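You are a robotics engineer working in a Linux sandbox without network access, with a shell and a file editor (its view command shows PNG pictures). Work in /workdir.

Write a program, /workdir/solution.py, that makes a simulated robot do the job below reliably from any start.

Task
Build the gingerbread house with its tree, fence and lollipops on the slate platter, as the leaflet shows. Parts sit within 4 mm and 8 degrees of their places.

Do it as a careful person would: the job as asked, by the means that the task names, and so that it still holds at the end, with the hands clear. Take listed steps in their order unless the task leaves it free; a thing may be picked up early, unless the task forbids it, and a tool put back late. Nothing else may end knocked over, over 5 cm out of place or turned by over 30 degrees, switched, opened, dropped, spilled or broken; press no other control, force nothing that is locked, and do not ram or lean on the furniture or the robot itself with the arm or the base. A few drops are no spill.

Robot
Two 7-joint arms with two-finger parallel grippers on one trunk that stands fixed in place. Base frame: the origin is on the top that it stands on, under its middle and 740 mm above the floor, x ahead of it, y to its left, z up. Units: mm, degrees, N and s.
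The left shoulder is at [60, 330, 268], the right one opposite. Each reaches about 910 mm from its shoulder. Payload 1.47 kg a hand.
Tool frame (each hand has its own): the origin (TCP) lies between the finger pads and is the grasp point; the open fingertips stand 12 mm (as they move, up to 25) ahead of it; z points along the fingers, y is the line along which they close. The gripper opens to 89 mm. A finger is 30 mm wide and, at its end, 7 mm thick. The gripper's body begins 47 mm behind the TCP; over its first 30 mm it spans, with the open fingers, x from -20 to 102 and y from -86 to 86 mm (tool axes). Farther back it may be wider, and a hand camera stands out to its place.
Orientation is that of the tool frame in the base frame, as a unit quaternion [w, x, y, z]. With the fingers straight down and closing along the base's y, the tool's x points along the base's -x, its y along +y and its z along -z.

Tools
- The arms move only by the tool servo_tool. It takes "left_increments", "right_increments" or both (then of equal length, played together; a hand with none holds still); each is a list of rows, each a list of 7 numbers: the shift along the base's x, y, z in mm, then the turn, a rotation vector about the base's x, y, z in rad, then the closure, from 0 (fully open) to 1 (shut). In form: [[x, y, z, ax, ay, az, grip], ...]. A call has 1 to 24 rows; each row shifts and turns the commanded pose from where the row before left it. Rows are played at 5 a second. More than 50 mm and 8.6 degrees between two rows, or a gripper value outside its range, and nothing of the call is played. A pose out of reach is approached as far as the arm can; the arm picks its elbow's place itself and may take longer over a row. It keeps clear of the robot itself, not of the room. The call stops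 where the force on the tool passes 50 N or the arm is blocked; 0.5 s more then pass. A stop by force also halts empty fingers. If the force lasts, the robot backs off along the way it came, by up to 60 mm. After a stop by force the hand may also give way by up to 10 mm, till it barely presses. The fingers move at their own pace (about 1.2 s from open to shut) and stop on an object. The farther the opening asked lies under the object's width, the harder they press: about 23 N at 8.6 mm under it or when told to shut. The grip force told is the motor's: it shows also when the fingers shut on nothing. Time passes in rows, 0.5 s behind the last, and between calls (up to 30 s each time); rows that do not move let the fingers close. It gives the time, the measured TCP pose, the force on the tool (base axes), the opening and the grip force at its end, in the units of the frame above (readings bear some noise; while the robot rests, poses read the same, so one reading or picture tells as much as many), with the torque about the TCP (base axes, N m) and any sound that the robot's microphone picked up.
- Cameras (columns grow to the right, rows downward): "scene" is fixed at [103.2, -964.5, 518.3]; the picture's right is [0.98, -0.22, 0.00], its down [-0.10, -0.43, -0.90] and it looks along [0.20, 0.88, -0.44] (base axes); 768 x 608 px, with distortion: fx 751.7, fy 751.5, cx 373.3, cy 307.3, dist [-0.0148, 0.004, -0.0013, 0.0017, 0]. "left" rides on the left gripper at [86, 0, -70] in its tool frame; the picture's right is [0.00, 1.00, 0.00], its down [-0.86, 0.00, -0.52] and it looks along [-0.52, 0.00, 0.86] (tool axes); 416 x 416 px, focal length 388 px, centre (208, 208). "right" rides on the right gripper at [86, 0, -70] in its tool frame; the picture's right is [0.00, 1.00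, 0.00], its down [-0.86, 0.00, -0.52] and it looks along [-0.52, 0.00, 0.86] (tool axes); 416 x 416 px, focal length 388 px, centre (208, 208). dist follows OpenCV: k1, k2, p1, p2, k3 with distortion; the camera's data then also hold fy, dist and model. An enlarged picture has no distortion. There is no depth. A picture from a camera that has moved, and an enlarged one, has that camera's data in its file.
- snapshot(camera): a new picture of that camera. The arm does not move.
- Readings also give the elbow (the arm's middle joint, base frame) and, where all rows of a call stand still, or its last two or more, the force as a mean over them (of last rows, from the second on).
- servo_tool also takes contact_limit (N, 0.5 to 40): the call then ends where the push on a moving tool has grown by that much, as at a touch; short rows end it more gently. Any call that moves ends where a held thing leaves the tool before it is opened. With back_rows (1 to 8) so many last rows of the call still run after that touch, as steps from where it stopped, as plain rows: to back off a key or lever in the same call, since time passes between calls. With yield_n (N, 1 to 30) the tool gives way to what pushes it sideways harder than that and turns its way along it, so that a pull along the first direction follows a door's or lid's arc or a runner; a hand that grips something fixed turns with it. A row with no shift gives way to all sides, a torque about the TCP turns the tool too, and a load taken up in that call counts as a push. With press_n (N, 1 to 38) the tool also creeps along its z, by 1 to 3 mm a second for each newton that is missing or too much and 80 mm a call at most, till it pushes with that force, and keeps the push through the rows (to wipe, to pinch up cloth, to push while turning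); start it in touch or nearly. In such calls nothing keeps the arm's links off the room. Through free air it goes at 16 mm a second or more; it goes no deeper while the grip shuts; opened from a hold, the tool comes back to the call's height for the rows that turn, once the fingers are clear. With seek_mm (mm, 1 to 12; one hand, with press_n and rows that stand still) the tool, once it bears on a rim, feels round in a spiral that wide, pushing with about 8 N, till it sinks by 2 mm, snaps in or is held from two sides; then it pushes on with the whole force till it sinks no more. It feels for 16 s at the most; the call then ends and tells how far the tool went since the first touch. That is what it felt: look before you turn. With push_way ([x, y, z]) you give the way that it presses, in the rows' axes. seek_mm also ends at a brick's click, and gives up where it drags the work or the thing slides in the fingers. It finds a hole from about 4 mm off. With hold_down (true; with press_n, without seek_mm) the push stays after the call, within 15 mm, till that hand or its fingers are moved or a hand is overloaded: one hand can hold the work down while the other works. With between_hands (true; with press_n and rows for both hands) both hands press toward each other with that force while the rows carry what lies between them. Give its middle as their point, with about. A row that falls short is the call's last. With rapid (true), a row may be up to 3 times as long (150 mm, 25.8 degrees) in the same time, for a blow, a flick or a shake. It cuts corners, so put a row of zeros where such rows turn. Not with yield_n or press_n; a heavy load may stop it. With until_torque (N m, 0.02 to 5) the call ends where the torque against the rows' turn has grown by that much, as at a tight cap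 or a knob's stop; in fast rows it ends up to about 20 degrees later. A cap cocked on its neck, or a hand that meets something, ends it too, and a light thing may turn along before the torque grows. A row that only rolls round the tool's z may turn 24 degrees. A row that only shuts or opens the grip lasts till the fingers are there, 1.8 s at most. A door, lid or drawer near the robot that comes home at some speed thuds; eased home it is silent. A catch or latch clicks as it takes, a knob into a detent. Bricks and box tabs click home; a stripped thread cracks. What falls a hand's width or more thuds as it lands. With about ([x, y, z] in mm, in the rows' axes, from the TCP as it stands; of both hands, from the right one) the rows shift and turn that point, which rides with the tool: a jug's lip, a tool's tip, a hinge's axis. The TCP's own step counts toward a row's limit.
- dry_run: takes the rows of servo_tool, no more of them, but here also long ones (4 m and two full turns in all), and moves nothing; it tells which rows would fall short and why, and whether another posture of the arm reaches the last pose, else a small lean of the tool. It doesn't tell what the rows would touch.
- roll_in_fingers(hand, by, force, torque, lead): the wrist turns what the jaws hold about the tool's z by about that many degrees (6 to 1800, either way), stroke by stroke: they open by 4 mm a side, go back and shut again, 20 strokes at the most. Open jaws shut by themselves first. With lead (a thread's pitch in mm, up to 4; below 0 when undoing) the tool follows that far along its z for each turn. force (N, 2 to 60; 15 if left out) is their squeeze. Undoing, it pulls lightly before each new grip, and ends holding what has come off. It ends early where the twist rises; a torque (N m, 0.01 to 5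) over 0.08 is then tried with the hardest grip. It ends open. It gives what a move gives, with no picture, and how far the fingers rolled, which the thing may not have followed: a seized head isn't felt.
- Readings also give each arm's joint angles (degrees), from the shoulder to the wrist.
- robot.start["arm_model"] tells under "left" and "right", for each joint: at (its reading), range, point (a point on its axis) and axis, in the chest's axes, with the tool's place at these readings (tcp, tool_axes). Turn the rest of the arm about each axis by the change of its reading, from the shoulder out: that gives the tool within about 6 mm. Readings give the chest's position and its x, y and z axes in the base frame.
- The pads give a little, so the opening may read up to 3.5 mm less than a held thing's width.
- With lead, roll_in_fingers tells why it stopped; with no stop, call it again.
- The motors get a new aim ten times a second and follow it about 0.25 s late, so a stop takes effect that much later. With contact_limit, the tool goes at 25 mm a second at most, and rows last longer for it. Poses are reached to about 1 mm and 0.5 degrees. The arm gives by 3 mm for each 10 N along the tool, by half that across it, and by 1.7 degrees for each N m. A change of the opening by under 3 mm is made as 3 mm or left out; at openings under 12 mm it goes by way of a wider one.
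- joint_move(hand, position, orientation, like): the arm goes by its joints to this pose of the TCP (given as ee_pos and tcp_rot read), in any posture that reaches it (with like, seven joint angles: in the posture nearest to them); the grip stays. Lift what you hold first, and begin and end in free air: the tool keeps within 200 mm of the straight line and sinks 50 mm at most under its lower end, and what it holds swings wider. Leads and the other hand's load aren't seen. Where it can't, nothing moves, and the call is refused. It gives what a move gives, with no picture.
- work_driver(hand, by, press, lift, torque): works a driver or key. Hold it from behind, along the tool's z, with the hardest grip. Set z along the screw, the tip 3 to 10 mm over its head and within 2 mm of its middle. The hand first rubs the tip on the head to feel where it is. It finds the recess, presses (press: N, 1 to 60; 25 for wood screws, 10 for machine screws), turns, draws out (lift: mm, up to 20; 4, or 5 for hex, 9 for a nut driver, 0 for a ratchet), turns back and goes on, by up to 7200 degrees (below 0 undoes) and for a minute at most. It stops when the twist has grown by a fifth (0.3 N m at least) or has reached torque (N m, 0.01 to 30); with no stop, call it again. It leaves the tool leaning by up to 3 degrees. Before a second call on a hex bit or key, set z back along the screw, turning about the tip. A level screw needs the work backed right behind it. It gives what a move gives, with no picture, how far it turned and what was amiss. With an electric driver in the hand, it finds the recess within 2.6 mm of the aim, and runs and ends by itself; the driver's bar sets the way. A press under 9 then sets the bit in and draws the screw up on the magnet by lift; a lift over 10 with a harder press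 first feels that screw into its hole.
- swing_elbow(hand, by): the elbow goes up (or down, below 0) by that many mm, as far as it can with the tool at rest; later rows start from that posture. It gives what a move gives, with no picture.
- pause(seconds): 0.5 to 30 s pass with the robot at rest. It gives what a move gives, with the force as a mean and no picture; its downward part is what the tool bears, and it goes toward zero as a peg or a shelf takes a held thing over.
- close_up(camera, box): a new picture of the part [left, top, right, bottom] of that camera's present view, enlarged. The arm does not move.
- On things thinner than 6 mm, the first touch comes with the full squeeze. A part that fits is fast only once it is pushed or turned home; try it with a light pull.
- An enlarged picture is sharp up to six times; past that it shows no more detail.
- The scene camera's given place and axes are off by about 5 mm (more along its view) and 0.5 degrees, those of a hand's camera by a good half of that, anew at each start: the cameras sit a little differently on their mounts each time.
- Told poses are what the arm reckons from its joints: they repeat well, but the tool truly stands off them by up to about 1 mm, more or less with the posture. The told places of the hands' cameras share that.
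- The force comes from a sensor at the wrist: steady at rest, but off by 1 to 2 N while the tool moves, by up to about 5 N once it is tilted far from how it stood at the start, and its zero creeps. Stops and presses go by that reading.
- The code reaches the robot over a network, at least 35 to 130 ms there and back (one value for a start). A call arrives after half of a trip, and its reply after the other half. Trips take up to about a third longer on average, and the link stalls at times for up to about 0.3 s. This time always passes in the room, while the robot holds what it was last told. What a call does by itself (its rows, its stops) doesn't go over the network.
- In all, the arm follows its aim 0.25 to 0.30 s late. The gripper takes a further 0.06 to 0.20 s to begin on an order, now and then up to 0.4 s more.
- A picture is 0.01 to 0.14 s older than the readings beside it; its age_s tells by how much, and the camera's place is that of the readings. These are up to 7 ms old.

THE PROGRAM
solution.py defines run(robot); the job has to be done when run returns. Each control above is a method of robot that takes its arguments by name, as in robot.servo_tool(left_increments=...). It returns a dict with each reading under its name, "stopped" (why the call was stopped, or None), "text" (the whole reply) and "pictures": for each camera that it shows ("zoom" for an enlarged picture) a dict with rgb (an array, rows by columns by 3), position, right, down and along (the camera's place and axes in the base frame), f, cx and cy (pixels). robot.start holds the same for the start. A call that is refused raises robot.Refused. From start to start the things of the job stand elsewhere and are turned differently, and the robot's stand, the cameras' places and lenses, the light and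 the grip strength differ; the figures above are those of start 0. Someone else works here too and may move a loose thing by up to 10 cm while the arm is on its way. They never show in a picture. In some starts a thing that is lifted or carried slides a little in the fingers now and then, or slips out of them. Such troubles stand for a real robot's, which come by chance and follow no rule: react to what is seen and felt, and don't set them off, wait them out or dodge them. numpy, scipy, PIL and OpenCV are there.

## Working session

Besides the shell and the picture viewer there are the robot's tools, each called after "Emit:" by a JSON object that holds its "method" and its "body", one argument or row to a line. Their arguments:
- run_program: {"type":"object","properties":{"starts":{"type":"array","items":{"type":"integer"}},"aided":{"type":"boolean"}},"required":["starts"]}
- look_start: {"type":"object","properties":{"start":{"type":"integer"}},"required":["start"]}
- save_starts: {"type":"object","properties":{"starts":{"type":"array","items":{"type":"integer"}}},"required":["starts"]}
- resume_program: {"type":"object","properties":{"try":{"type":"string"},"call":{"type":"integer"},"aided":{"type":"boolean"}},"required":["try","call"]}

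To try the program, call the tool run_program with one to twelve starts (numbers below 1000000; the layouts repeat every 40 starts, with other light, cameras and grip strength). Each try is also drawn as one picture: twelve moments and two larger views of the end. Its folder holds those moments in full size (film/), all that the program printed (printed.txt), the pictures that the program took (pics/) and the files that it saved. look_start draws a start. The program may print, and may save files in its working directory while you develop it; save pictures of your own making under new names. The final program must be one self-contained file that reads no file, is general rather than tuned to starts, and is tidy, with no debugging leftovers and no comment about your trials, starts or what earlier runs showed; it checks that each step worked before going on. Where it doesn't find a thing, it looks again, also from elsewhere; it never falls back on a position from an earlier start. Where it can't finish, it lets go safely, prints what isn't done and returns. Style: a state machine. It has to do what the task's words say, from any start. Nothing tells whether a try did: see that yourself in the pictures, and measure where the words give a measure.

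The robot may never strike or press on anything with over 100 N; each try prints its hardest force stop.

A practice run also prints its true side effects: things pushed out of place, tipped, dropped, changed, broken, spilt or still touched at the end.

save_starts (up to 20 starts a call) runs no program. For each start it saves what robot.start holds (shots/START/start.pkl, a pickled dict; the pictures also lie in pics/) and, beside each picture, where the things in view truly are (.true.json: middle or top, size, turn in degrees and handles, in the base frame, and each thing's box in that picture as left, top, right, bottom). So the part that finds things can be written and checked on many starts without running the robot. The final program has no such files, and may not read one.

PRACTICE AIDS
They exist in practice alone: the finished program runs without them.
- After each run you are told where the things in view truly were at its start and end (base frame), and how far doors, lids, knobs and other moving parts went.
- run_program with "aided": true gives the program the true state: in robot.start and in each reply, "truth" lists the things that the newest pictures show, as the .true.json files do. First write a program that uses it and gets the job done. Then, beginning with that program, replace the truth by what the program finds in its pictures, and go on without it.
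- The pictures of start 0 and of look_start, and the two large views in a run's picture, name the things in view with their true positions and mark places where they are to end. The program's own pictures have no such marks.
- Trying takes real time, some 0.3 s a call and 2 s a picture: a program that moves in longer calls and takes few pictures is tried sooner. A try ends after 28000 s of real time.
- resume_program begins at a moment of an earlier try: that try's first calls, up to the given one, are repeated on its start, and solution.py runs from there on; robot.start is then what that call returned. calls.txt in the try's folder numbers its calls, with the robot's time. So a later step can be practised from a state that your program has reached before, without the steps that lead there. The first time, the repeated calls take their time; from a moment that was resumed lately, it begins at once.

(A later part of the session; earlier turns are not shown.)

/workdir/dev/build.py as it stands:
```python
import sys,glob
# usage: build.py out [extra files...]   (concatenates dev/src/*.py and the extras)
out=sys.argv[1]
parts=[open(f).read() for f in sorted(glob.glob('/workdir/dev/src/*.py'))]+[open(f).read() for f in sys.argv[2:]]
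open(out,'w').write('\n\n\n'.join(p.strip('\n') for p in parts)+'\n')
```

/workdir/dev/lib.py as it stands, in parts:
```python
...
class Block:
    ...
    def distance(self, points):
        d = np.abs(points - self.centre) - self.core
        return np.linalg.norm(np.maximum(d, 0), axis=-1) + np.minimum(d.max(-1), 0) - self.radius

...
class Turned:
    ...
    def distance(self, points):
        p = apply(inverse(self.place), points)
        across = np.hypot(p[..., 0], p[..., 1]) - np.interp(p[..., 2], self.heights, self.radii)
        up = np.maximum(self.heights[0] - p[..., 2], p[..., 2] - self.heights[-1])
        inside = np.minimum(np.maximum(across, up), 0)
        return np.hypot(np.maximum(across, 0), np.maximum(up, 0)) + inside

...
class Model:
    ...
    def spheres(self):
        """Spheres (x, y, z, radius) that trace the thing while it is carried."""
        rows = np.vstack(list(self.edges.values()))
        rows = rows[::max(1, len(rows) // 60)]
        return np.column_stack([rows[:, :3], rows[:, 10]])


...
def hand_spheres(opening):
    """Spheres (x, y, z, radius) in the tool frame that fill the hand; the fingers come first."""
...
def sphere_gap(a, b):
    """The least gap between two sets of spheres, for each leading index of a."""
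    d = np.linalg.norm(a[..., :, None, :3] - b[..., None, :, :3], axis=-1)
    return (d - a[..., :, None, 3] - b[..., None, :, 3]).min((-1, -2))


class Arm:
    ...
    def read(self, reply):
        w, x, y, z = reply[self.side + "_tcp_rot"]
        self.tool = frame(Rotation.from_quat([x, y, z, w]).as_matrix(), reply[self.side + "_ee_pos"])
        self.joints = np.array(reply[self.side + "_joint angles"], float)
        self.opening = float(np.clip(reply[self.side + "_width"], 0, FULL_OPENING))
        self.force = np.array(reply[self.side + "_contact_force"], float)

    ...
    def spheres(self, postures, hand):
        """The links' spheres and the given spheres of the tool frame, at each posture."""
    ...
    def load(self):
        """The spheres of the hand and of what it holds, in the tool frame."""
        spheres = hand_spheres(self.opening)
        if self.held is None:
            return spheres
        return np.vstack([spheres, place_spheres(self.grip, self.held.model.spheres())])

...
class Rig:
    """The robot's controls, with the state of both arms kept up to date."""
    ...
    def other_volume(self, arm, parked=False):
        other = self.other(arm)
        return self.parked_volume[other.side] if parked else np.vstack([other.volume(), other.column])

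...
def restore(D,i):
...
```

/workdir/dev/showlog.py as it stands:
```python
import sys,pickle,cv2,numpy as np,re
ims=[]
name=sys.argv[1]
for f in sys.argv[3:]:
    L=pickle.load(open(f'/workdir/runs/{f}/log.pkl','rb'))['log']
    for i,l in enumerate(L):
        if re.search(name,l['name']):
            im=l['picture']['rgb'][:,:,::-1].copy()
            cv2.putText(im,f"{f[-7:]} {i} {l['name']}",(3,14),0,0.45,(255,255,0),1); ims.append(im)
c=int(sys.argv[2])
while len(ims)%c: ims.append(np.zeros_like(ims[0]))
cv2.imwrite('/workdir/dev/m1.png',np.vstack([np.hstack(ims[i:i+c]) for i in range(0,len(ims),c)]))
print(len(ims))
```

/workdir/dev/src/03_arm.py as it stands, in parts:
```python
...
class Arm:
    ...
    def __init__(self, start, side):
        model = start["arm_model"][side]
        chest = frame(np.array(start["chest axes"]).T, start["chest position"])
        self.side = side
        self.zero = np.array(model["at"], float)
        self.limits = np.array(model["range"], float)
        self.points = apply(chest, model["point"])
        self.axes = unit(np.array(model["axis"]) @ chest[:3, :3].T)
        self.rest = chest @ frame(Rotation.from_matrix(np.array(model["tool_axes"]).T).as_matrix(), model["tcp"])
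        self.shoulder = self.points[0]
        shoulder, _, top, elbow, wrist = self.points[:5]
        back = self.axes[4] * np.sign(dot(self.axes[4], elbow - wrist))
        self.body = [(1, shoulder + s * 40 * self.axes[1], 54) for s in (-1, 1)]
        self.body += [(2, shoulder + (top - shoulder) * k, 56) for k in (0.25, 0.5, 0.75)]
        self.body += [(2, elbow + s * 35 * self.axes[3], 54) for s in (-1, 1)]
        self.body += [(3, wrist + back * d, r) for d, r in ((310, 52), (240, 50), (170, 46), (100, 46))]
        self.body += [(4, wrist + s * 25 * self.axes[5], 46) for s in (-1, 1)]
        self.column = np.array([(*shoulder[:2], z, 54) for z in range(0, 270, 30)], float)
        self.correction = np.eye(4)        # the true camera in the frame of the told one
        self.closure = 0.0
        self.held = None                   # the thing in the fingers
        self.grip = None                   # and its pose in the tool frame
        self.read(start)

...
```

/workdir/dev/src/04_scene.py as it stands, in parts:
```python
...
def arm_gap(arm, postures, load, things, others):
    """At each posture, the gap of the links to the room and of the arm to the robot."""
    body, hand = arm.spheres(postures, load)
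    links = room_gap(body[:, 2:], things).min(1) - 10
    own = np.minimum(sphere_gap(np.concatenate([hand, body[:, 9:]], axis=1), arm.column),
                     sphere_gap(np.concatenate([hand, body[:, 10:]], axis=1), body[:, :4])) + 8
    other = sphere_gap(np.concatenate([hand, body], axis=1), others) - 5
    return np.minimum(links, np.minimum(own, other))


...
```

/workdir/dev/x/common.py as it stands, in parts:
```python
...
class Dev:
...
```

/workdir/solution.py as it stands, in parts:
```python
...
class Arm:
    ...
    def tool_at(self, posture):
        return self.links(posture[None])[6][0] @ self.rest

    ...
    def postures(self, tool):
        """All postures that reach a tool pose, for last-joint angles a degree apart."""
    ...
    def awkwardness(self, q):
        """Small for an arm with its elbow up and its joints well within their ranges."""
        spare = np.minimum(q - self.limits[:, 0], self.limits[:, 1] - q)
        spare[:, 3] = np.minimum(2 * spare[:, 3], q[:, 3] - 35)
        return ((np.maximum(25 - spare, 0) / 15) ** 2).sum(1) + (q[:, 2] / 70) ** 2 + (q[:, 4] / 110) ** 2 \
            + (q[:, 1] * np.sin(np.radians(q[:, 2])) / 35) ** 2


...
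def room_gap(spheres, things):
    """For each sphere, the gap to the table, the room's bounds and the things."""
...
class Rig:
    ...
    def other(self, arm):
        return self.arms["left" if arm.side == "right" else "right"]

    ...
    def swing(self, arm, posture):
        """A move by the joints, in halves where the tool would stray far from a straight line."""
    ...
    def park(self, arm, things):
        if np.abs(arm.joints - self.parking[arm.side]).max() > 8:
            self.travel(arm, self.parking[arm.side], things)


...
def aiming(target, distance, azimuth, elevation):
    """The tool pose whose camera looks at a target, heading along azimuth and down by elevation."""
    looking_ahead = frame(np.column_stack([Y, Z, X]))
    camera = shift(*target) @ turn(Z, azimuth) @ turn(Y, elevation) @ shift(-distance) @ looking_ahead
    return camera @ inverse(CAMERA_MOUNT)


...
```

```bash
cd /workdir; python3 dev/build.py dev/lib.py dev/x/truth.py; cd dev; python3 - <<'EOF'
from lib import *
import pickle
np.set_printoptions(precision=1,suppress=True,linewidth=150)
D=pickle.load(open('../runs/014_start10/log.pkl','rb'))
n,a,r=D['calls'][-1]; print(a)
rig,things,l=restore(D,-1)
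arm=rig.arms['left']
for x in rig.arms.values(): x.read(D['calls'][-2][2])
def rep(q):
    body,hand=arm.spheres(q[None],hand_spheres(18))
    print(q,'trunk',(things[0].distance(body[0,:,:3])-body[0,:,3]).min().round(),'other',sphere_gap(np.concatenate([hand,body],1),rig.other_volume(arm)),
      'col',sphere_gap(np.concatenate([hand, body[:, 9:]], axis=1), arm.column),'hand-fore',sphere_gap(hand[:,-3:],body[:,7:11]),'elbow',body[0,5:7,:3].mean(0))
for q in np.linspace(arm.joints,a['like'],6): rep(q)
rep(np.array([121.1, 52.9, -50.7, 111.5, 79.0, -1.7, 140.3]))
EOF
```

```text
{'hand': 'left', 'position': [344.442036691483, -214.1621212534145, 98.13694918808113], 'orientation': [0.4116447208616579, 0.20416255884808704, 0.8830332554190231, -0.09549106332747331], 'like': [75.69433607882114, 43.09551604849499, 9.234363223061946, 100.50309214653139, 90.05637496999063, -44.77783792228034, 129.09116715517482]}
[  51.6   23.3    8.   115.    41.7   40.1 -104.4] trunk 89.0 other [121.3] col [291.4] hand-fore [200.2] elbow [155.8 197.5 516.7]
[ 56.4  27.3   8.2 112.1  51.4  23.1 -57.7] trunk 70.0 other [162.8] col [297.4] hand-fore [184.6] elbow [153.4 175.8 504.8]
[ 61.2  31.2   8.5 109.2  61.    6.1 -11. ] trunk 50.0 other [123.6] col [303.2] hand-fore [175.9] elbow [147.6 154.5 491.8]
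[ 66.1  35.2   8.7 106.3  70.7 -10.8  35.7] trunk 42.0 other [83.3] col [308.7] hand-fore [173.3] elbow [138.4 134.  477.7]
[ 70.9  39.1   9.  103.4  80.4 -27.8  82.4] trunk 51.0 other [46.9] col [314.] hand-fore [166.9] elbow [126.  114.8 462.7]
[ 75.7  43.1   9.2 100.5  90.1 -44.8 129.1] trunk 39.0 other [20.] col [319.1] hand-fore [149.5] elbow [110.6  97.5 446.7]
[121.1  52.9 -50.7 111.5  79.   -1.7 140.3] trunk -1.0 other [69.] col [292.] hand-fore [188.3] elbow [-36.3  91.9 418.3]
```

View /workdir/runs/013_start10/film.png

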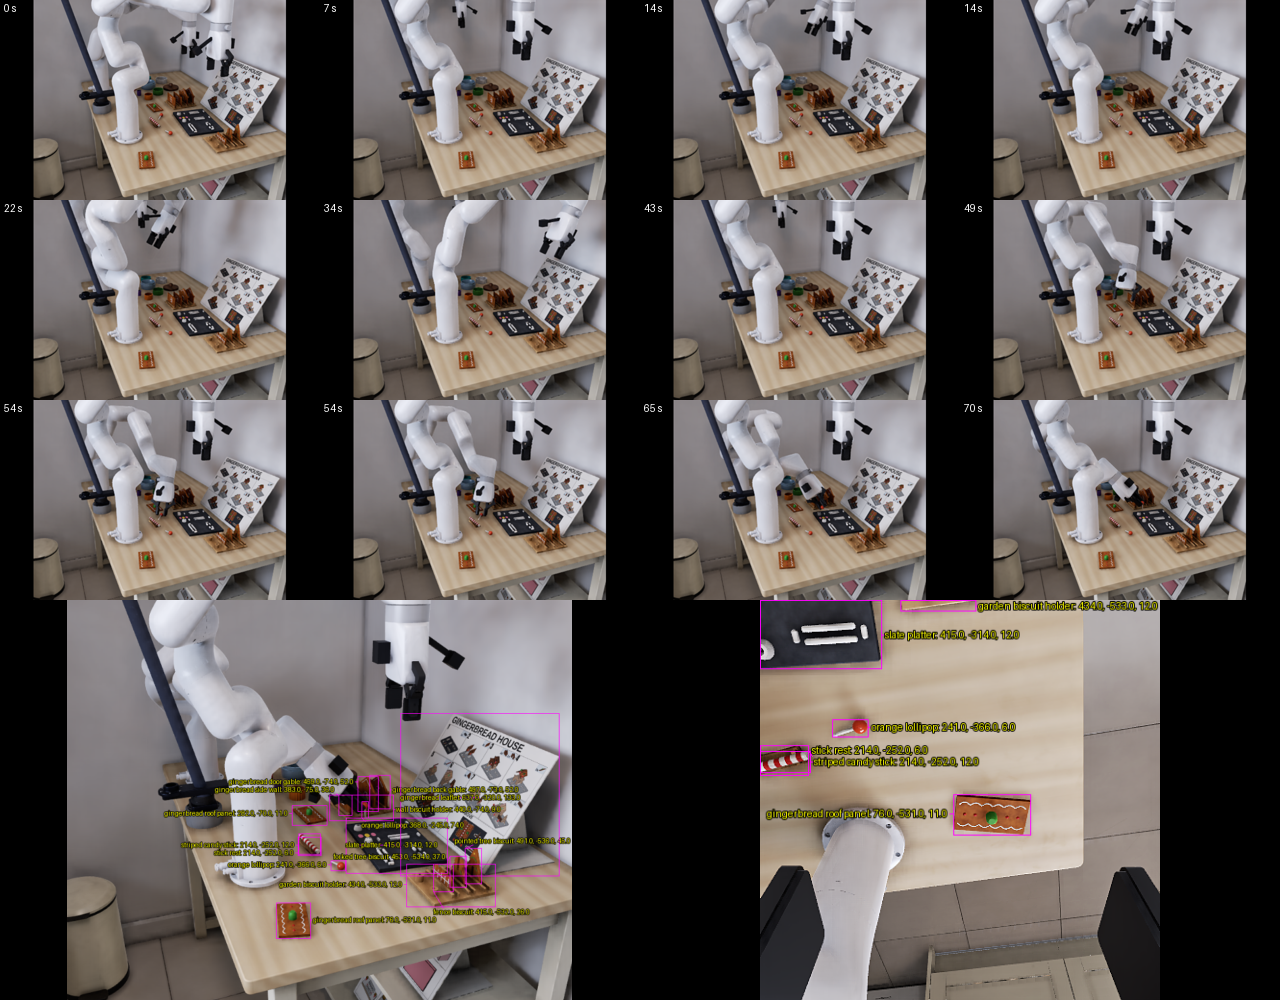

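```bash
cd /workdir; cat > dev/x/exp3.py <<'EOF'
def run(robot):
    d=Dev(robot); rig=d.rig; things=d.things; rng=np.random.default_rng(3); out=[]
    for a in rig.arms.values(): rig.park(a,things)
    def feats(arm,qs):
        body,hand=arm.spheres(qs,hand_spheres(89))
        return dict(trunk=(things[0].distance(body[...,:3])-body[...,3]).min(1),trunkh=(things[0].distance(hand[...,:3])-hand[...,3]).min(1),other=sphere_gap(np.concatenate([hand,body],1),rig.other_volume(arm)),
            own=np.minimum(sphere_gap(np.concatenate([hand, body[:, 9:]], axis=1), arm.column),sphere_gap(np.concatenate([hand, body[:, 10:]], axis=1), body[:, :4])),
            room=np.minimum(room_gap(hand,things[3:]).min(1),room_gap(body[:,2:],things[3:]).min(1)),low=np.minimum((hand[...,2]-hand[...,3]).min(1),(body[...,2]-body[...,3]).min(1)))
    t0=time.time()
    while len(out)<260 and time.time()-t0<400:
        arm=rig.arms[rng.choice(['left','right'])]
        want=rng.choice(['other','other','other','trunk','own'])
        for _ in range(400):
            tool=aiming((rng.uniform(100,450),rng.uniform(-450,200),50),rng.uniform(250,400),rng.uniform(-180,180),rng.uniform(20,90))
            if np.linalg.norm(tool[:3,3]-arm.tool[:3,3])>300: continue
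            qs=arm.postures(tool)
            if not len(qs): continue
            qs=qs[arm.awkwardness(qs)<6]
            if not len(qs): continue
            q=qs[rng.integers(len(qs))]
            if np.abs(q-arm.joints)[:6].max()>70: continue
            path=np.linspace(arm.joints,q,25); f=feats(arm,path)
            tips=np.array([arm.tool_at(x)[:3,3] for x in path[::3]])
            if np.linalg.norm(tips - np.linspace(tips[0], tips[-1], 9), axis=1).max()>120 or tips[:, 2].min() < min(tips[0, 2], tips[-1, 2]) - 25: continue
            if f['low'].min()<120 or f['room'].min()<20 or min(f[k].min() for k in('trunk','trunkh','other','own'))<8: continue
            if f[want].min()>60 and rng.uniform()>0.01: continue
            break
        else:
            try: rig.park(arm,things)
            except Trouble: pass
            continue
        rec=dict(side=arm.side,a=arm.joints.copy(),b=q,o=rig.other(arm).joints.copy(),f=f)
        try: rig.swing(arm,q); rec['ok']=True; rec['got']=arm.joints.copy()
        except Trouble as e: rec['ok']=False; rec['why']=str(e)
        out.append(rec)
    pickle.dump(dict(start=robot.start,out=out),open('jm.pkl','wb')); print(len(out),sum(r['ok'] for r in out))
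EOF
python3 dev/build.py solution.py dev/x/truth.py dev/x/common.py dev/x/exp3.py
```

```text
(no output)
```

Emit:
{"method": "run_program", "body": {
  "starts": [10],
  "aided": true
}}

```text
start 10: the program ran to its end; ended at 740 s after 232 calls; force stops 0; side effects: none; picture: runs/015_start10/film.png
truly, at the start (base frame, mm): slate platter middle [415.0, -314.0, 12.0], turned -96.0 degrees; gingerbread side wall middle [383.0, -75.0, 36.0], turned -89.0 degrees; gingerbread side wall middle [421.0, -74.0, 36.0], turned -89.0 degrees; gingerbread door gable middle [459.0, -74.0, 52.0], turned -89.0 degrees; gingerbread back gable middle [497.0, -73.0, 52.0], turned -89.0 degrees; gingerbread roof panel middle [282.0, -70.0, 11.0], turned -177.0 degrees; gingerbread roof panel middle [76.0, -531.0, 11.0], turned -15.0 degrees; striped candy stick middle [214.0, -252.0, 12.0], turned 5.0 degrees; forked tree biscuit middle [453.0, -534.0, 37.0], turned -93.0 degrees; pointed tree biscuit middle [491.0, -536.0, 45.0], turned -93.0 degrees; fence biscuit middle [415.0, -532.0, 26.0], turned -93.0 degrees; orange lollipop middle [266.0, -199.0, 6.0], turned 139.0 degrees; orange lollipop middle [241.0, -366.0, 6.0], turned 13.0 degrees; wall biscuit holder middle [440.0, -74.0, 9.0], turned -89.0 degrees; garden biscuit holder middle [434.0, -533.0, 12.0], turned -93.0 degrees; green biscuit cutter middle [380.0, 130.0, 16.0], turned 25.0 degrees
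truly, at the end (base frame, mm): slate platter middle [415.0, -314.0, 12.0], turned -96.0 degrees; gingerbread side wall middle [383.0, -75.0, 36.0], turned -89.0 degrees; gingerbread side wall middle [421.0, -74.0, 36.0], turned -89.0 degrees; gingerbread door gable middle [459.0, -74.0, 52.0], turned -89.0 degrees; gingerbread back gable middle [497.0, -73.0, 52.0], turned -89.0 degrees; gingerbread roof panel middle [282.0, -70.0, 11.0], turned -177.0 degrees; gingerbread roof panel middle [76.0, -531.0, 11.0], turned -15.0 degrees; striped candy stick middle [214.0, -252.0, 12.0], turned 5.0 degrees; forked tree biscuit middle [453.0, -534.0, 37.0], turned -93.0 degrees; pointed tree biscuit middle [491.0, -536.0, 45.0], turned -93.0 degrees; fence biscuit middle [415.0, -532.0, 26.0], turned -93.0 degrees; orange lollipop middle [266.0, -199.0, 6.0], turned 139.0 degrees; orange lollipop middle [241.0, -366.0, 6.0], turned 13.0 degrees; teal biscuit cutter middle [390.0, 400.0, 16.0], turned 48.0 degrees; stoneware crock middle [360.0, 265.0, 22.0], turned -90.0 degrees; white biscuit cutter middle [485.0, 335.0, 16.0], turned 71.0 degrees
157 136
```

```bash
cd /workdir/dev; python3 - <<'EOF'
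from lib import *
import pickle
np.set_printoptions(precision=0,suppress=True,linewidth=170)
D=pickle.load(open('../runs/015_start10/jm.pkl','rb'))
class R: start=D['start']
rig=Rig(R)
def pair(r):
    arm=rig.arms[r['side']]; o=rig.other(arm); o.joints=r['o']; o.opening=89
    q=np.linspace(r['a'],r['b'],25)[np.argmin(r['f']['other'])]
    b,h=arm.spheres(q[None],hand_spheres(89)); A=np.vstack([b[0],h[0]]); B=rig.other_volume(arm)
    d=np.linalg.norm(A[:,None,:3]-B[None,:,:3],axis=-1)-A[:,None,3]-B[None,:,3]
    return np.unravel_index(d.argmin(),d.shape)
print('refused')
for r in D['out']:
    if not r['ok']: print(r['side'][0],{k:(int(v.min()),int(v.argmin())) for k,v in r['f'].items() if k in('trunk','other','own')},tuple(map(int,pair(r))),r['b'],r['why'][24:50])
ok=[r for r in D['out'] if r['ok']]
for k in('trunk','trunkh','other','own'): print(k,np.sort([r['f'][k].min() for r in ok])[:25])
print([ (int(r['f']['other'].min()),tuple(map(int,pair(r)))) for r in ok if r['f']['other'].min()<45])
print(np.sort([np.abs(r['got']-r['b']).max() for r in ok])[-15:])
EOF
```

```text
refused
r {'trunk': (34, 19), 'other': (208, 24), 'own': (28, 8)} (7, 0) [ -90. -100.   22.  150.   34.  114.  -21.] it found no way there; not
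l {'trunk': (36, 7), 'other': (178, 11), 'own': (140, 24)} (7, 6) [-100. -109.   34.  120.   48.  156.  -72.] it found no way there; not
r {'trunk': (12, 24), 'other': (230, 24), 'own': (21, 23)} (6, 0) [-71. -82.  34. 149.  23. 110. 101.] it found no way there; not
r {'trunk': (34, 16), 'other': (267, 22), 'own': (18, 24)} (6, 0) [-101.  -78.   45.  147.   24.  122.  133.] it found no way there; not
r {'trunk': (24, 20), 'other': (217, 24), 'own': (39, 24)} (6, 0) [-84. -90.  30. 144.  37. 123.  28.] it found no way there; not
r {'trunk': (35, 15), 'other': (225, 24), 'own': (10, 24)} (6, 0) [-89. -88.  33. 150.  36. 124.   2.] it found no way there; not
r {'trunk': (37, 12), 'other': (227, 24), 'own': (26, 24)} (5, 0) [ -96.  -90.   27.  148.   36.  146. -170.] it found no way there; not
r {'trunk': (36, 5), 'other': (267, 20), 'own': (32, 24)} (5, 0) [-118. -103.   29.  145.   40.  133.    6.] it found no way there; not
r {'trunk': (39, 10), 'other': (220, 23), 'own': (25, 24)} (5, 0) [-100.  -98.   32.  158.   52.  139. -145.] it found no way there; not
r {'trunk': (35, 13), 'other': (254, 13), 'own': (40, 24)} (5, 0) [-125. -107.   25.  130.   15.  155.   95.] it found no way there; not
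r {'trunk': (35, 20), 'other': (230, 24), 'own': (56, 24)} (6, 0) [-88. -85.  16. 155.  40. 111. -92.] it found no way there; not
r {'trunk': (38, 15), 'other': (243, 24), 'own': (17, 24)} (5, 0) [-94. -82.  10. 154.  10. 113.   0.] it found no way there; not
r {'trunk': (36, 0), 'other': (208, 20), 'own': (52, 24)} (7, 0) [ -95. -111.   31.  152.   50.  135.  -96.] it found no way there; not
r {'trunk': (36, 19), 'other': (206, 18), 'own': (22, 11)} (7, 0) [-110. -110.    9.  123.    8.  159.   45.] it found no way there; not
l {'trunk': (51, 20), 'other': (25, 24), 'own': (222, 0)} (59, 3) [ 13.  35.  94.  93. -37.  85.  31.] it found no way there; not
r {'trunk': (20, 18), 'other': (209, 24), 'own': (14, 22)} (7, 0) [-90. -98.  30. 149.  32. 123.  66.] it found no way there; not
r {'trunk': (37, 15), 'other': (231, 9), 'own': (16, 16)} (6, 0) [-117.  -99.   33.  141.   30.  133.  101.] it found no way there; not
r {'trunk': (25, 15), 'other': (193, 24), 'own': (44, 11)} (7, 67) [ -94. -105.   30.  141.   41.  135.   56.] it found no way there; not
r {'trunk': (38, 0), 'other': (232, 24), 'own': (42, 13)} (5, 0) [-94. -86.   9. 154.  18.  98. -33.] it found no way there; not
r {'trunk': (8, 24), 'other': (201, 24), 'own': (68, 24)} (7, 0) [ -83. -105.   33.  159.   38.   96.    0.] it found no way there; not
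r {'trunk': (34, 5), 'other': (294, 17), 'own': (20, 24)} (5, 0) [-130.  -91.   11.  141.   25.  141. -144.] it found no way there; not
trunk [14. 15. 16. 17. 18. 19. 19. 20. 21. 22. 22. 26. 28. 29. 30. 30. 31. 31. 33. 33. 33. 34. 34. 34. 34.]
trunkh [ 45.  45.  46.  46.  46.  46. 111. 132. 132. 150. 150. 160. 160. 167. 180. 188. 191. 193. 207. 207. 208. 208. 209. 211. 212.]
other [ 9.  9. 12. 13. 13. 14. 18. 19. 28. 29. 29. 29. 29. 30. 31. 32. 32. 35. 39. 39. 40. 41. 42. 44. 45.]
own [18. 24. 24. 28. 28. 28. 28. 28. 30. 37. 39. 40. 40. 40. 40. 43. 45. 47. 47. 49. 55. 55. 55. 58. 58.]
[(39, (69, 51)), (39, (51, 69)), (29, (7, 7)), (43, (5, 5)), (38, (69, 51)), (14, (69, 69)), (34, (7, 5)), (12, (5, 7)), (8, (5, 7)), (27, (7, 8)), (32, (7, 7)), (41, (51, 59)), (12, (66, 10)), (28, (9, 6)), (28, (66, 6)), (29, (6, 66)), (30, (67, 2)), (30, (67, 2)), (41, (51, 67)), (12, (51, 1)), (31, (66, 4)), (18, (11, 8)), (18, (7, 10)), (8, (9, 11))]
[  6.   6.   6.   6.   6.   7.   8.   8.   8.  12.  17.  22.  37.  50. 194.]
```

```bash
cd /workdir/dev; python3 - <<'EOF'
from lib import *
import pickle
np.set_printoptions(precision=0,suppress=True,linewidth=170)
D=pickle.load(open('../runs/015_start10/jm.pkl','rb'))
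ok=[r for r in D['out'] if r['ok']]
for r in sorted(ok,key=lambda r:-np.abs(r['got']-r['b']).max())[:12]:
    print(r['side'][0],{k:(int(v.min()),int(v.argmin())) for k,v in r['f'].items() if k in('trunk','other','own')},r['a'],r['b'],r['got']-r['b'])
print(np.percentile([np.abs(r['got']-r['b']).max() for r in ok],[10,25,50,75,90]))
print('ok with j2<-60');
for r in ok:
    if r['b'][1]<-60: print(r['b'],end='')
EOF
```

```text
r {'trunk': (34, 24), 'other': (218, 24), 'own': (57, 24)} [-100.  -56.   68.  116.   37.  110.  143.] [-106. -104.   24.  125.   33.  171.  155.] [  32.  182.  115.   18.  -61.  -82. -194.]
r {'trunk': (36, 7), 'other': (235, 2), 'own': (85, 0)} [-83. -75.  47. 146.  39.  96.  60.] [-136. -108.   23.  107.   33.  165.   78.] [ 39.  27.  25.   9.   9. -30.  50.]
r {'trunk': (16, 0), 'other': (210, 6), 'own': (129, 0)} [-70. -81.  42. 138.  42. 113. -76.] [-132. -111.   27.  123.   72.  159.    8.] [ 34.  27.  22.   5. -11. -37.  19.]
r {'trunk': (34, 14), 'other': (244, 12), 'own': (106, 17)} [-81. -70.  28. 144.  40. 100. -74.] [-126. -104.   34.  133.   61.  144.   37.] [ 22.  17.   9.   3.  -5. -21.  14.]
r {'trunk': (33, 12), 'other': (192, 21), 'own': (95, 0)} [ -56.  -56.   27.  141.   38.  104. -128.] [ -99. -103.   34.  125.   60.  143.  -66.] [ 17.  13.   9.   2.  -5. -16.  12.]
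r {'trunk': (19, 19), 'other': (34, 18), 'own': (115, 24)} [-38. -31.   0. 117.   0.  94. -28.] [-85. -97.  44. 138.  42. 102.  27.] [12. 11.  3.  2. -7. -9. 10.]
r {'trunk': (36, 15), 'other': (8, 23), 'own': (169, 24)} [-67. -24.  70. 114.  23.  76. -49.] [-89. -83.  49. 114.  35. 118.  73.] [ 7.  8.  3.  1. -4. -5.  7.]
r {'trunk': (35, 13), 'other': (253, 4), 'own': (55, 0)} [ -76.  -70.   31.  138.   38.  129. -162.] [-133.  -89.   47.  141.   62.  137. -160.] [ 6.  7.  1.  1. -2. -8.  4.]
l {'trunk': (172, 14), 'other': (46, 24), 'own': (218, 0)} [ -8. -31.  -1. 117.  -1.  94. -19.] [-12.   5.  42. 110. -17.  86. 147.] [ 7. -0. -8. -0.  1. -0. -0.]
r {'trunk': (34, 15), 'other': (239, 24), 'own': (55, 24)} [-38. -31.   0. 117.   0.  94. -29.] [ -98.  -84.   18.  149.   42.  126. -116.] [ 7.  2. -1.  1. -1. -5.  6.]
l {'trunk': (45, 3), 'other': (58, 7), 'own': (217, 0)} [ -1.  55. 105. 118. -53.  85.  51.] [ 41.  60.  95.  52. -84. 132. 141.] [ 0. -3. -6. -0.  6. -3. -1.]
r {'trunk': (38, 20), 'other': (244, 0), 'own': (162, 3)} [-70. -64.  68. 135.  38.  85.  86.] [ -98.  -46.   53.  121.   54.  102. -118.] [ 6.  5. -2.  0. -4. -5.  3.]
[0. 1. 2. 4. 6.]
ok with j2<-60
[-78. -87.  42. 155.  52.  97. 136.][-74. -81.  21. 148.  29. 111. -89.][-99. -91.  51. 114.  54. 135. -63.][-73. -77.  28. 151.  32. 104.  65.][-89. -85.  42. 137.  42. 114.  66.][-54. -64.  40. 134.  36.  91.  -1.][-69. -66.  61. 134.  53.  92. -29.][-85. -71.  47. 148.  44.  92.  25.][-72. -60.  55. 118.  47. 102.  68.][-85. -97.  44. 138.  42. 102.  27.][-58. -65.  55. 115.  39. 123. 144.][-71. -74.  52. 130.  44. 111. -59.][-92. -73.  25. 149.  21. 101.  68.][-53. -61.  44. 137.  19.  81.  56.][-100.  -88.   52.  138.   66.  116.   64.][-72. -73.  64. 135.  54.  98. -61.][-119.  -90.   47.  104.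   63.  155.  153.][-82. -87.  57. 109.  67. 127. -46.][ -99. -103.   34.  125.   60.  143.  -66.][-106. -104.   24.  125.   33.  171.  155.][-68. -74.  40. 140.  41. 104. 153.][-90. -69.  15. 151.  21. 100.  68.][-89. -70.  55. 142.  51.  95.   4.][-72. -83.  46. 150.  60.  89. -40.][-83. -83.  31. 162.  31. 101. -10.][-75. -79.  46. 138.  27. 103.  71.][-70. -68.  84.  81.  45. 119. 127.][-75. -68.  30. 163.  42.  98.  42.][ -76.  -70.   31.  138.   38.  129. -162.][-133.  -89.   47.  141.   62.  137. -160.][-87. -78.  11. 148.   5. 102.  40.][-80. -71.  47. 133.  57.  95. -48.][-78. -64.  53. 132.  28.  95.  83.][-74. -63.  37. 151.  34.  88.  60.][ -98.  -84.   18.  149.   42.  126. -116.][-75. -85.  42. 138.  44. 117. -80.][-132. -111.   27.  123.   72.  159.    8.][-82. -77.  29. 153.  30.  96.  -9.][-88. -80.  59. 117.  36. 102.  67.][ 87. -95. -55. 121. -55. 107. -46.][  80. -102.   -2.  149.  -30.  141.  102.][-73. -74.  37. 160.  36.  90. -62.][-81. -63.   8. 153.  20.  95.  65.][-75. -72.  -1. 158.  16.  96.  82.][-93. -67.  40. 141.  30. 107. 142.][-82. -81.  56. 128.  35. 117. 101.][-107.  -94.   41.  132.   49.  140.  157.][-72. -67.  68. 135.  39.  86.  85.][-70. -80.  44. 152.  42. 110. 165.][-90. -63.  65. 129.  54.  90.  -2.][-85. -79.  47. 145.  41.  98.  57.][-136. -108.   23.  107.   33.  165.   78.][-102.  -82.   48.  116.   62.  123. -119.][-89. -83.  49. 114.  35. 118.  73.][-87. -73.  29. 143.  42. 104. -78.][-126. -104.   34.  133.   61.  144.   37.][-78. -61.  57. 131.  31.  97. 103.][-78. -70.  11. 164.  11.  97.   6.]
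```

```bash
cd /workdir; python3 - <<'EOF'
s=open('dev/src/04_scene.py').read()
s=s.replace("axis=1), others) - 5","axis=1), others) - 28")
open('dev/src/04_scene.py','w').write(s)
s=open('dev/src/03_arm.py').read()
s=s.replace('''        self.limits = np.array(model["range"], float)
''','''        self.limits = np.array(model["range"], float)
        self.limits[1, 0] = -75            # the upper arm is not to lean far back
''')
open('dev/src/03_arm.py','w').write(s)
EOF
python3 dev/build.py solution.py dev/x/truth.py dev/x/common.py dev/x/exp2.py
```

```text
(no output)
```

Emit:
{"method": "run_program", "body": {
  "starts": [10],
  "aided": true
}}

```text
start 10: the program crashed; ended at 101 s after 60 calls; force stops 0; side effects: none; picture: runs/016_start10/film.png
truly, at the start (base frame, mm): slate platter middle [415.0, -314.0, 12.0], turned -96.0 degrees; gingerbread side wall middle [383.0, -75.0, 36.0], turned -89.0 degrees; gingerbread side wall middle [421.0, -74.0, 36.0], turned -89.0 degrees; gingerbread door gable middle [459.0, -74.0, 52.0], turned -89.0 degrees; gingerbread back gable middle [497.0, -73.0, 52.0], turned -89.0 degrees; gingerbread roof panel middle [282.0, -70.0, 11.0], turned -177.0 degrees; gingerbread roof panel middle [76.0, -531.0, 11.0], turned -15.0 degrees; striped candy stick middle [214.0, -252.0, 12.0], turned 5.0 degrees; forked tree biscuit middle [453.0, -534.0, 37.0], turned -93.0 degrees; pointed tree biscuit middle [491.0, -536.0, 45.0], turned -93.0 degrees; fence biscuit middle [415.0, -532.0, 26.0], turned -93.0 degrees; orange lollipop middle [266.0, -199.0, 6.0], turned 139.0 degrees; orange lollipop middle [241.0, -366.0, 6.0], turned 13.0 degrees; wall biscuit holder middle [440.0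, -74.0, 9.0], turned -89.0 degrees; garden biscuit holder middle [434.0, -533.0, 12.0], turned -93.0 degrees; green biscuit cutter middle [380.0, 130.0, 16.0], turned 25.0 degrees
truly, at the end (base frame, mm): slate platter middle [415.0, -314.0, 12.0], turned -96.0 degrees; gingerbread side wall middle [383.0, -75.0, 36.0], turned -89.0 degrees; gingerbread side wall middle [421.0, -74.0, 36.0], turned -89.0 degrees; gingerbread door gable middle [459.0, -74.0, 52.0], turned -89.0 degrees; gingerbread roof panel middle [282.0, -70.0, 11.0], turned -177.0 degrees; gingerbread roof panel middle [76.0, -531.0, 11.0], turned -15.0 degrees; striped candy stick middle [214.0, -252.0, 12.0], turned 5.0 degrees; forked tree biscuit middle [453.0, -534.0, 37.0], turned -93.0 degrees; pointed tree biscuit middle [491.0, -536.0, 45.0], turned -93.0 degrees; fence biscuit middle [415.0, -532.0, 26.0], turned -93.0 degrees; orange lollipop middle [362.0, -226.0, 38.0], turned 32.0 degrees; orange lollipop middle [241.0, -366.0, 6.0], turned 13.0 degrees; stick rest middle [214.0, -252.0, 6.0], turned -85.0 degrees; garden biscuit holder middle [434.0, -533.0, 12.0], turned -93.0 degrees; teal biscuit cutter middle [390.0, 400.0, 16.0], turned 48.0 degrees; gingerbread leaflet middle [637.0, -320.0, 133.0], turned -93.0 degrees
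over [-0.2 -0.   5.5] 1 32.0 [33.0, 86.0] [-0.4  0.4 -0.1] 84.8
touch [ -1.1  -1.1 -16.5] 3 32.0 [11.0, 65.0] [-0.4  0.2  0.2] 63.4
push [ -1.1  -1.1 -16.5] 3 32.0 [11.0, 65.0] [ 0.2 -0.4  0.4] 63.0
push [  0.1  -3.  -16.5] 8 32.0 [11.0, 66.0] [-0.3  0.7  0.7] 62.0
open [  0.1  -3.  -16.5] 9 32.0 [10.0, 66.0] [-0.2  0.3 -0.3] 61.9
left [  0.1  -3.  -16.5] 9 32.0 [10.0, 66.0] [-0.2  0.2  0.1] 112.4
solution.py:917: RuntimeWarning: invalid value encountered in sqrt
  pose=z_along(h*np.sqrt(1-s*s)+s*Z,[*(c+16.5*h)[:2],9.5])
  r = _umath_linalg.det(a, signature=signature)
Traceback (most recent call last):
  File "solution.py", line 999, in run
    s=min([x for x in map(true_thing,tr) if x is not None and x.kind==kind],key=lambda x:gap(x.pose,th.pose)[0]); th.pose=s.pose
  File "solution.py", line 999, in <lambda>
    s=min([x for x in map(true_thing,tr) if x is not None and x.kind==kind],key=lambda x:gap(x.pose,th.pose)[0]); th.pose=s.pose
                                                                                         ~~~^^^^^^^^^^^^^^^^
  File "solution.py", line 61, in gap
    return np.linalg.norm(a[:3, 3] - b[:3, 3]), np.degrees(np.linalg.norm(rotation_vector(a, b)))
                                                                          ~~~~~~~~~~~~~~~^^^^^^
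  File "solution.py", line 56, in rotation_vector
    return Rotation.from_matrix(end[:3, :3] @ start[:3, :3].T).as_rotvec()
           ~~~~~~~~~~~~~~~~~~~~^^^^^^^^^^^^^^^^^^^^^^^^^^^^^^^
  File "scipy/spatial/transform/_rotation.pyx", line 1159, in scipy.spatial.transform._rotation.Rotation.from_matrix
numpy.linalg.LinAlgError: SVD did not converge
```

```bash
cd /workdir; python3 dev/showlog.py 'hover|touch|push|open|left' 3 016_start10
```

```text
6
```

View /workdir/dev/m1.png

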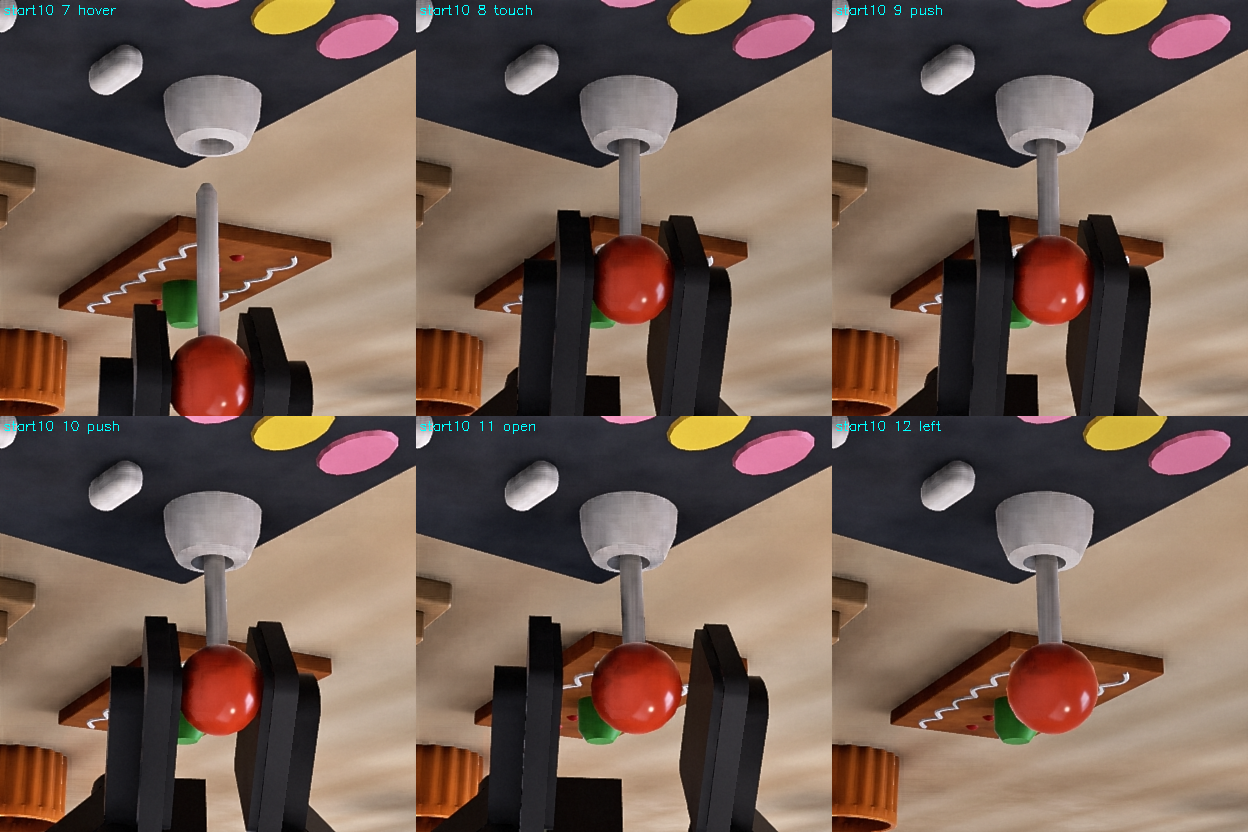

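```bash
cd /workdir; python3 dev/showlog.py 'hover (own|obs) (right wall|back gable|left roof|candy|forked|fence)' 4 010_start10
```

```text
12
```

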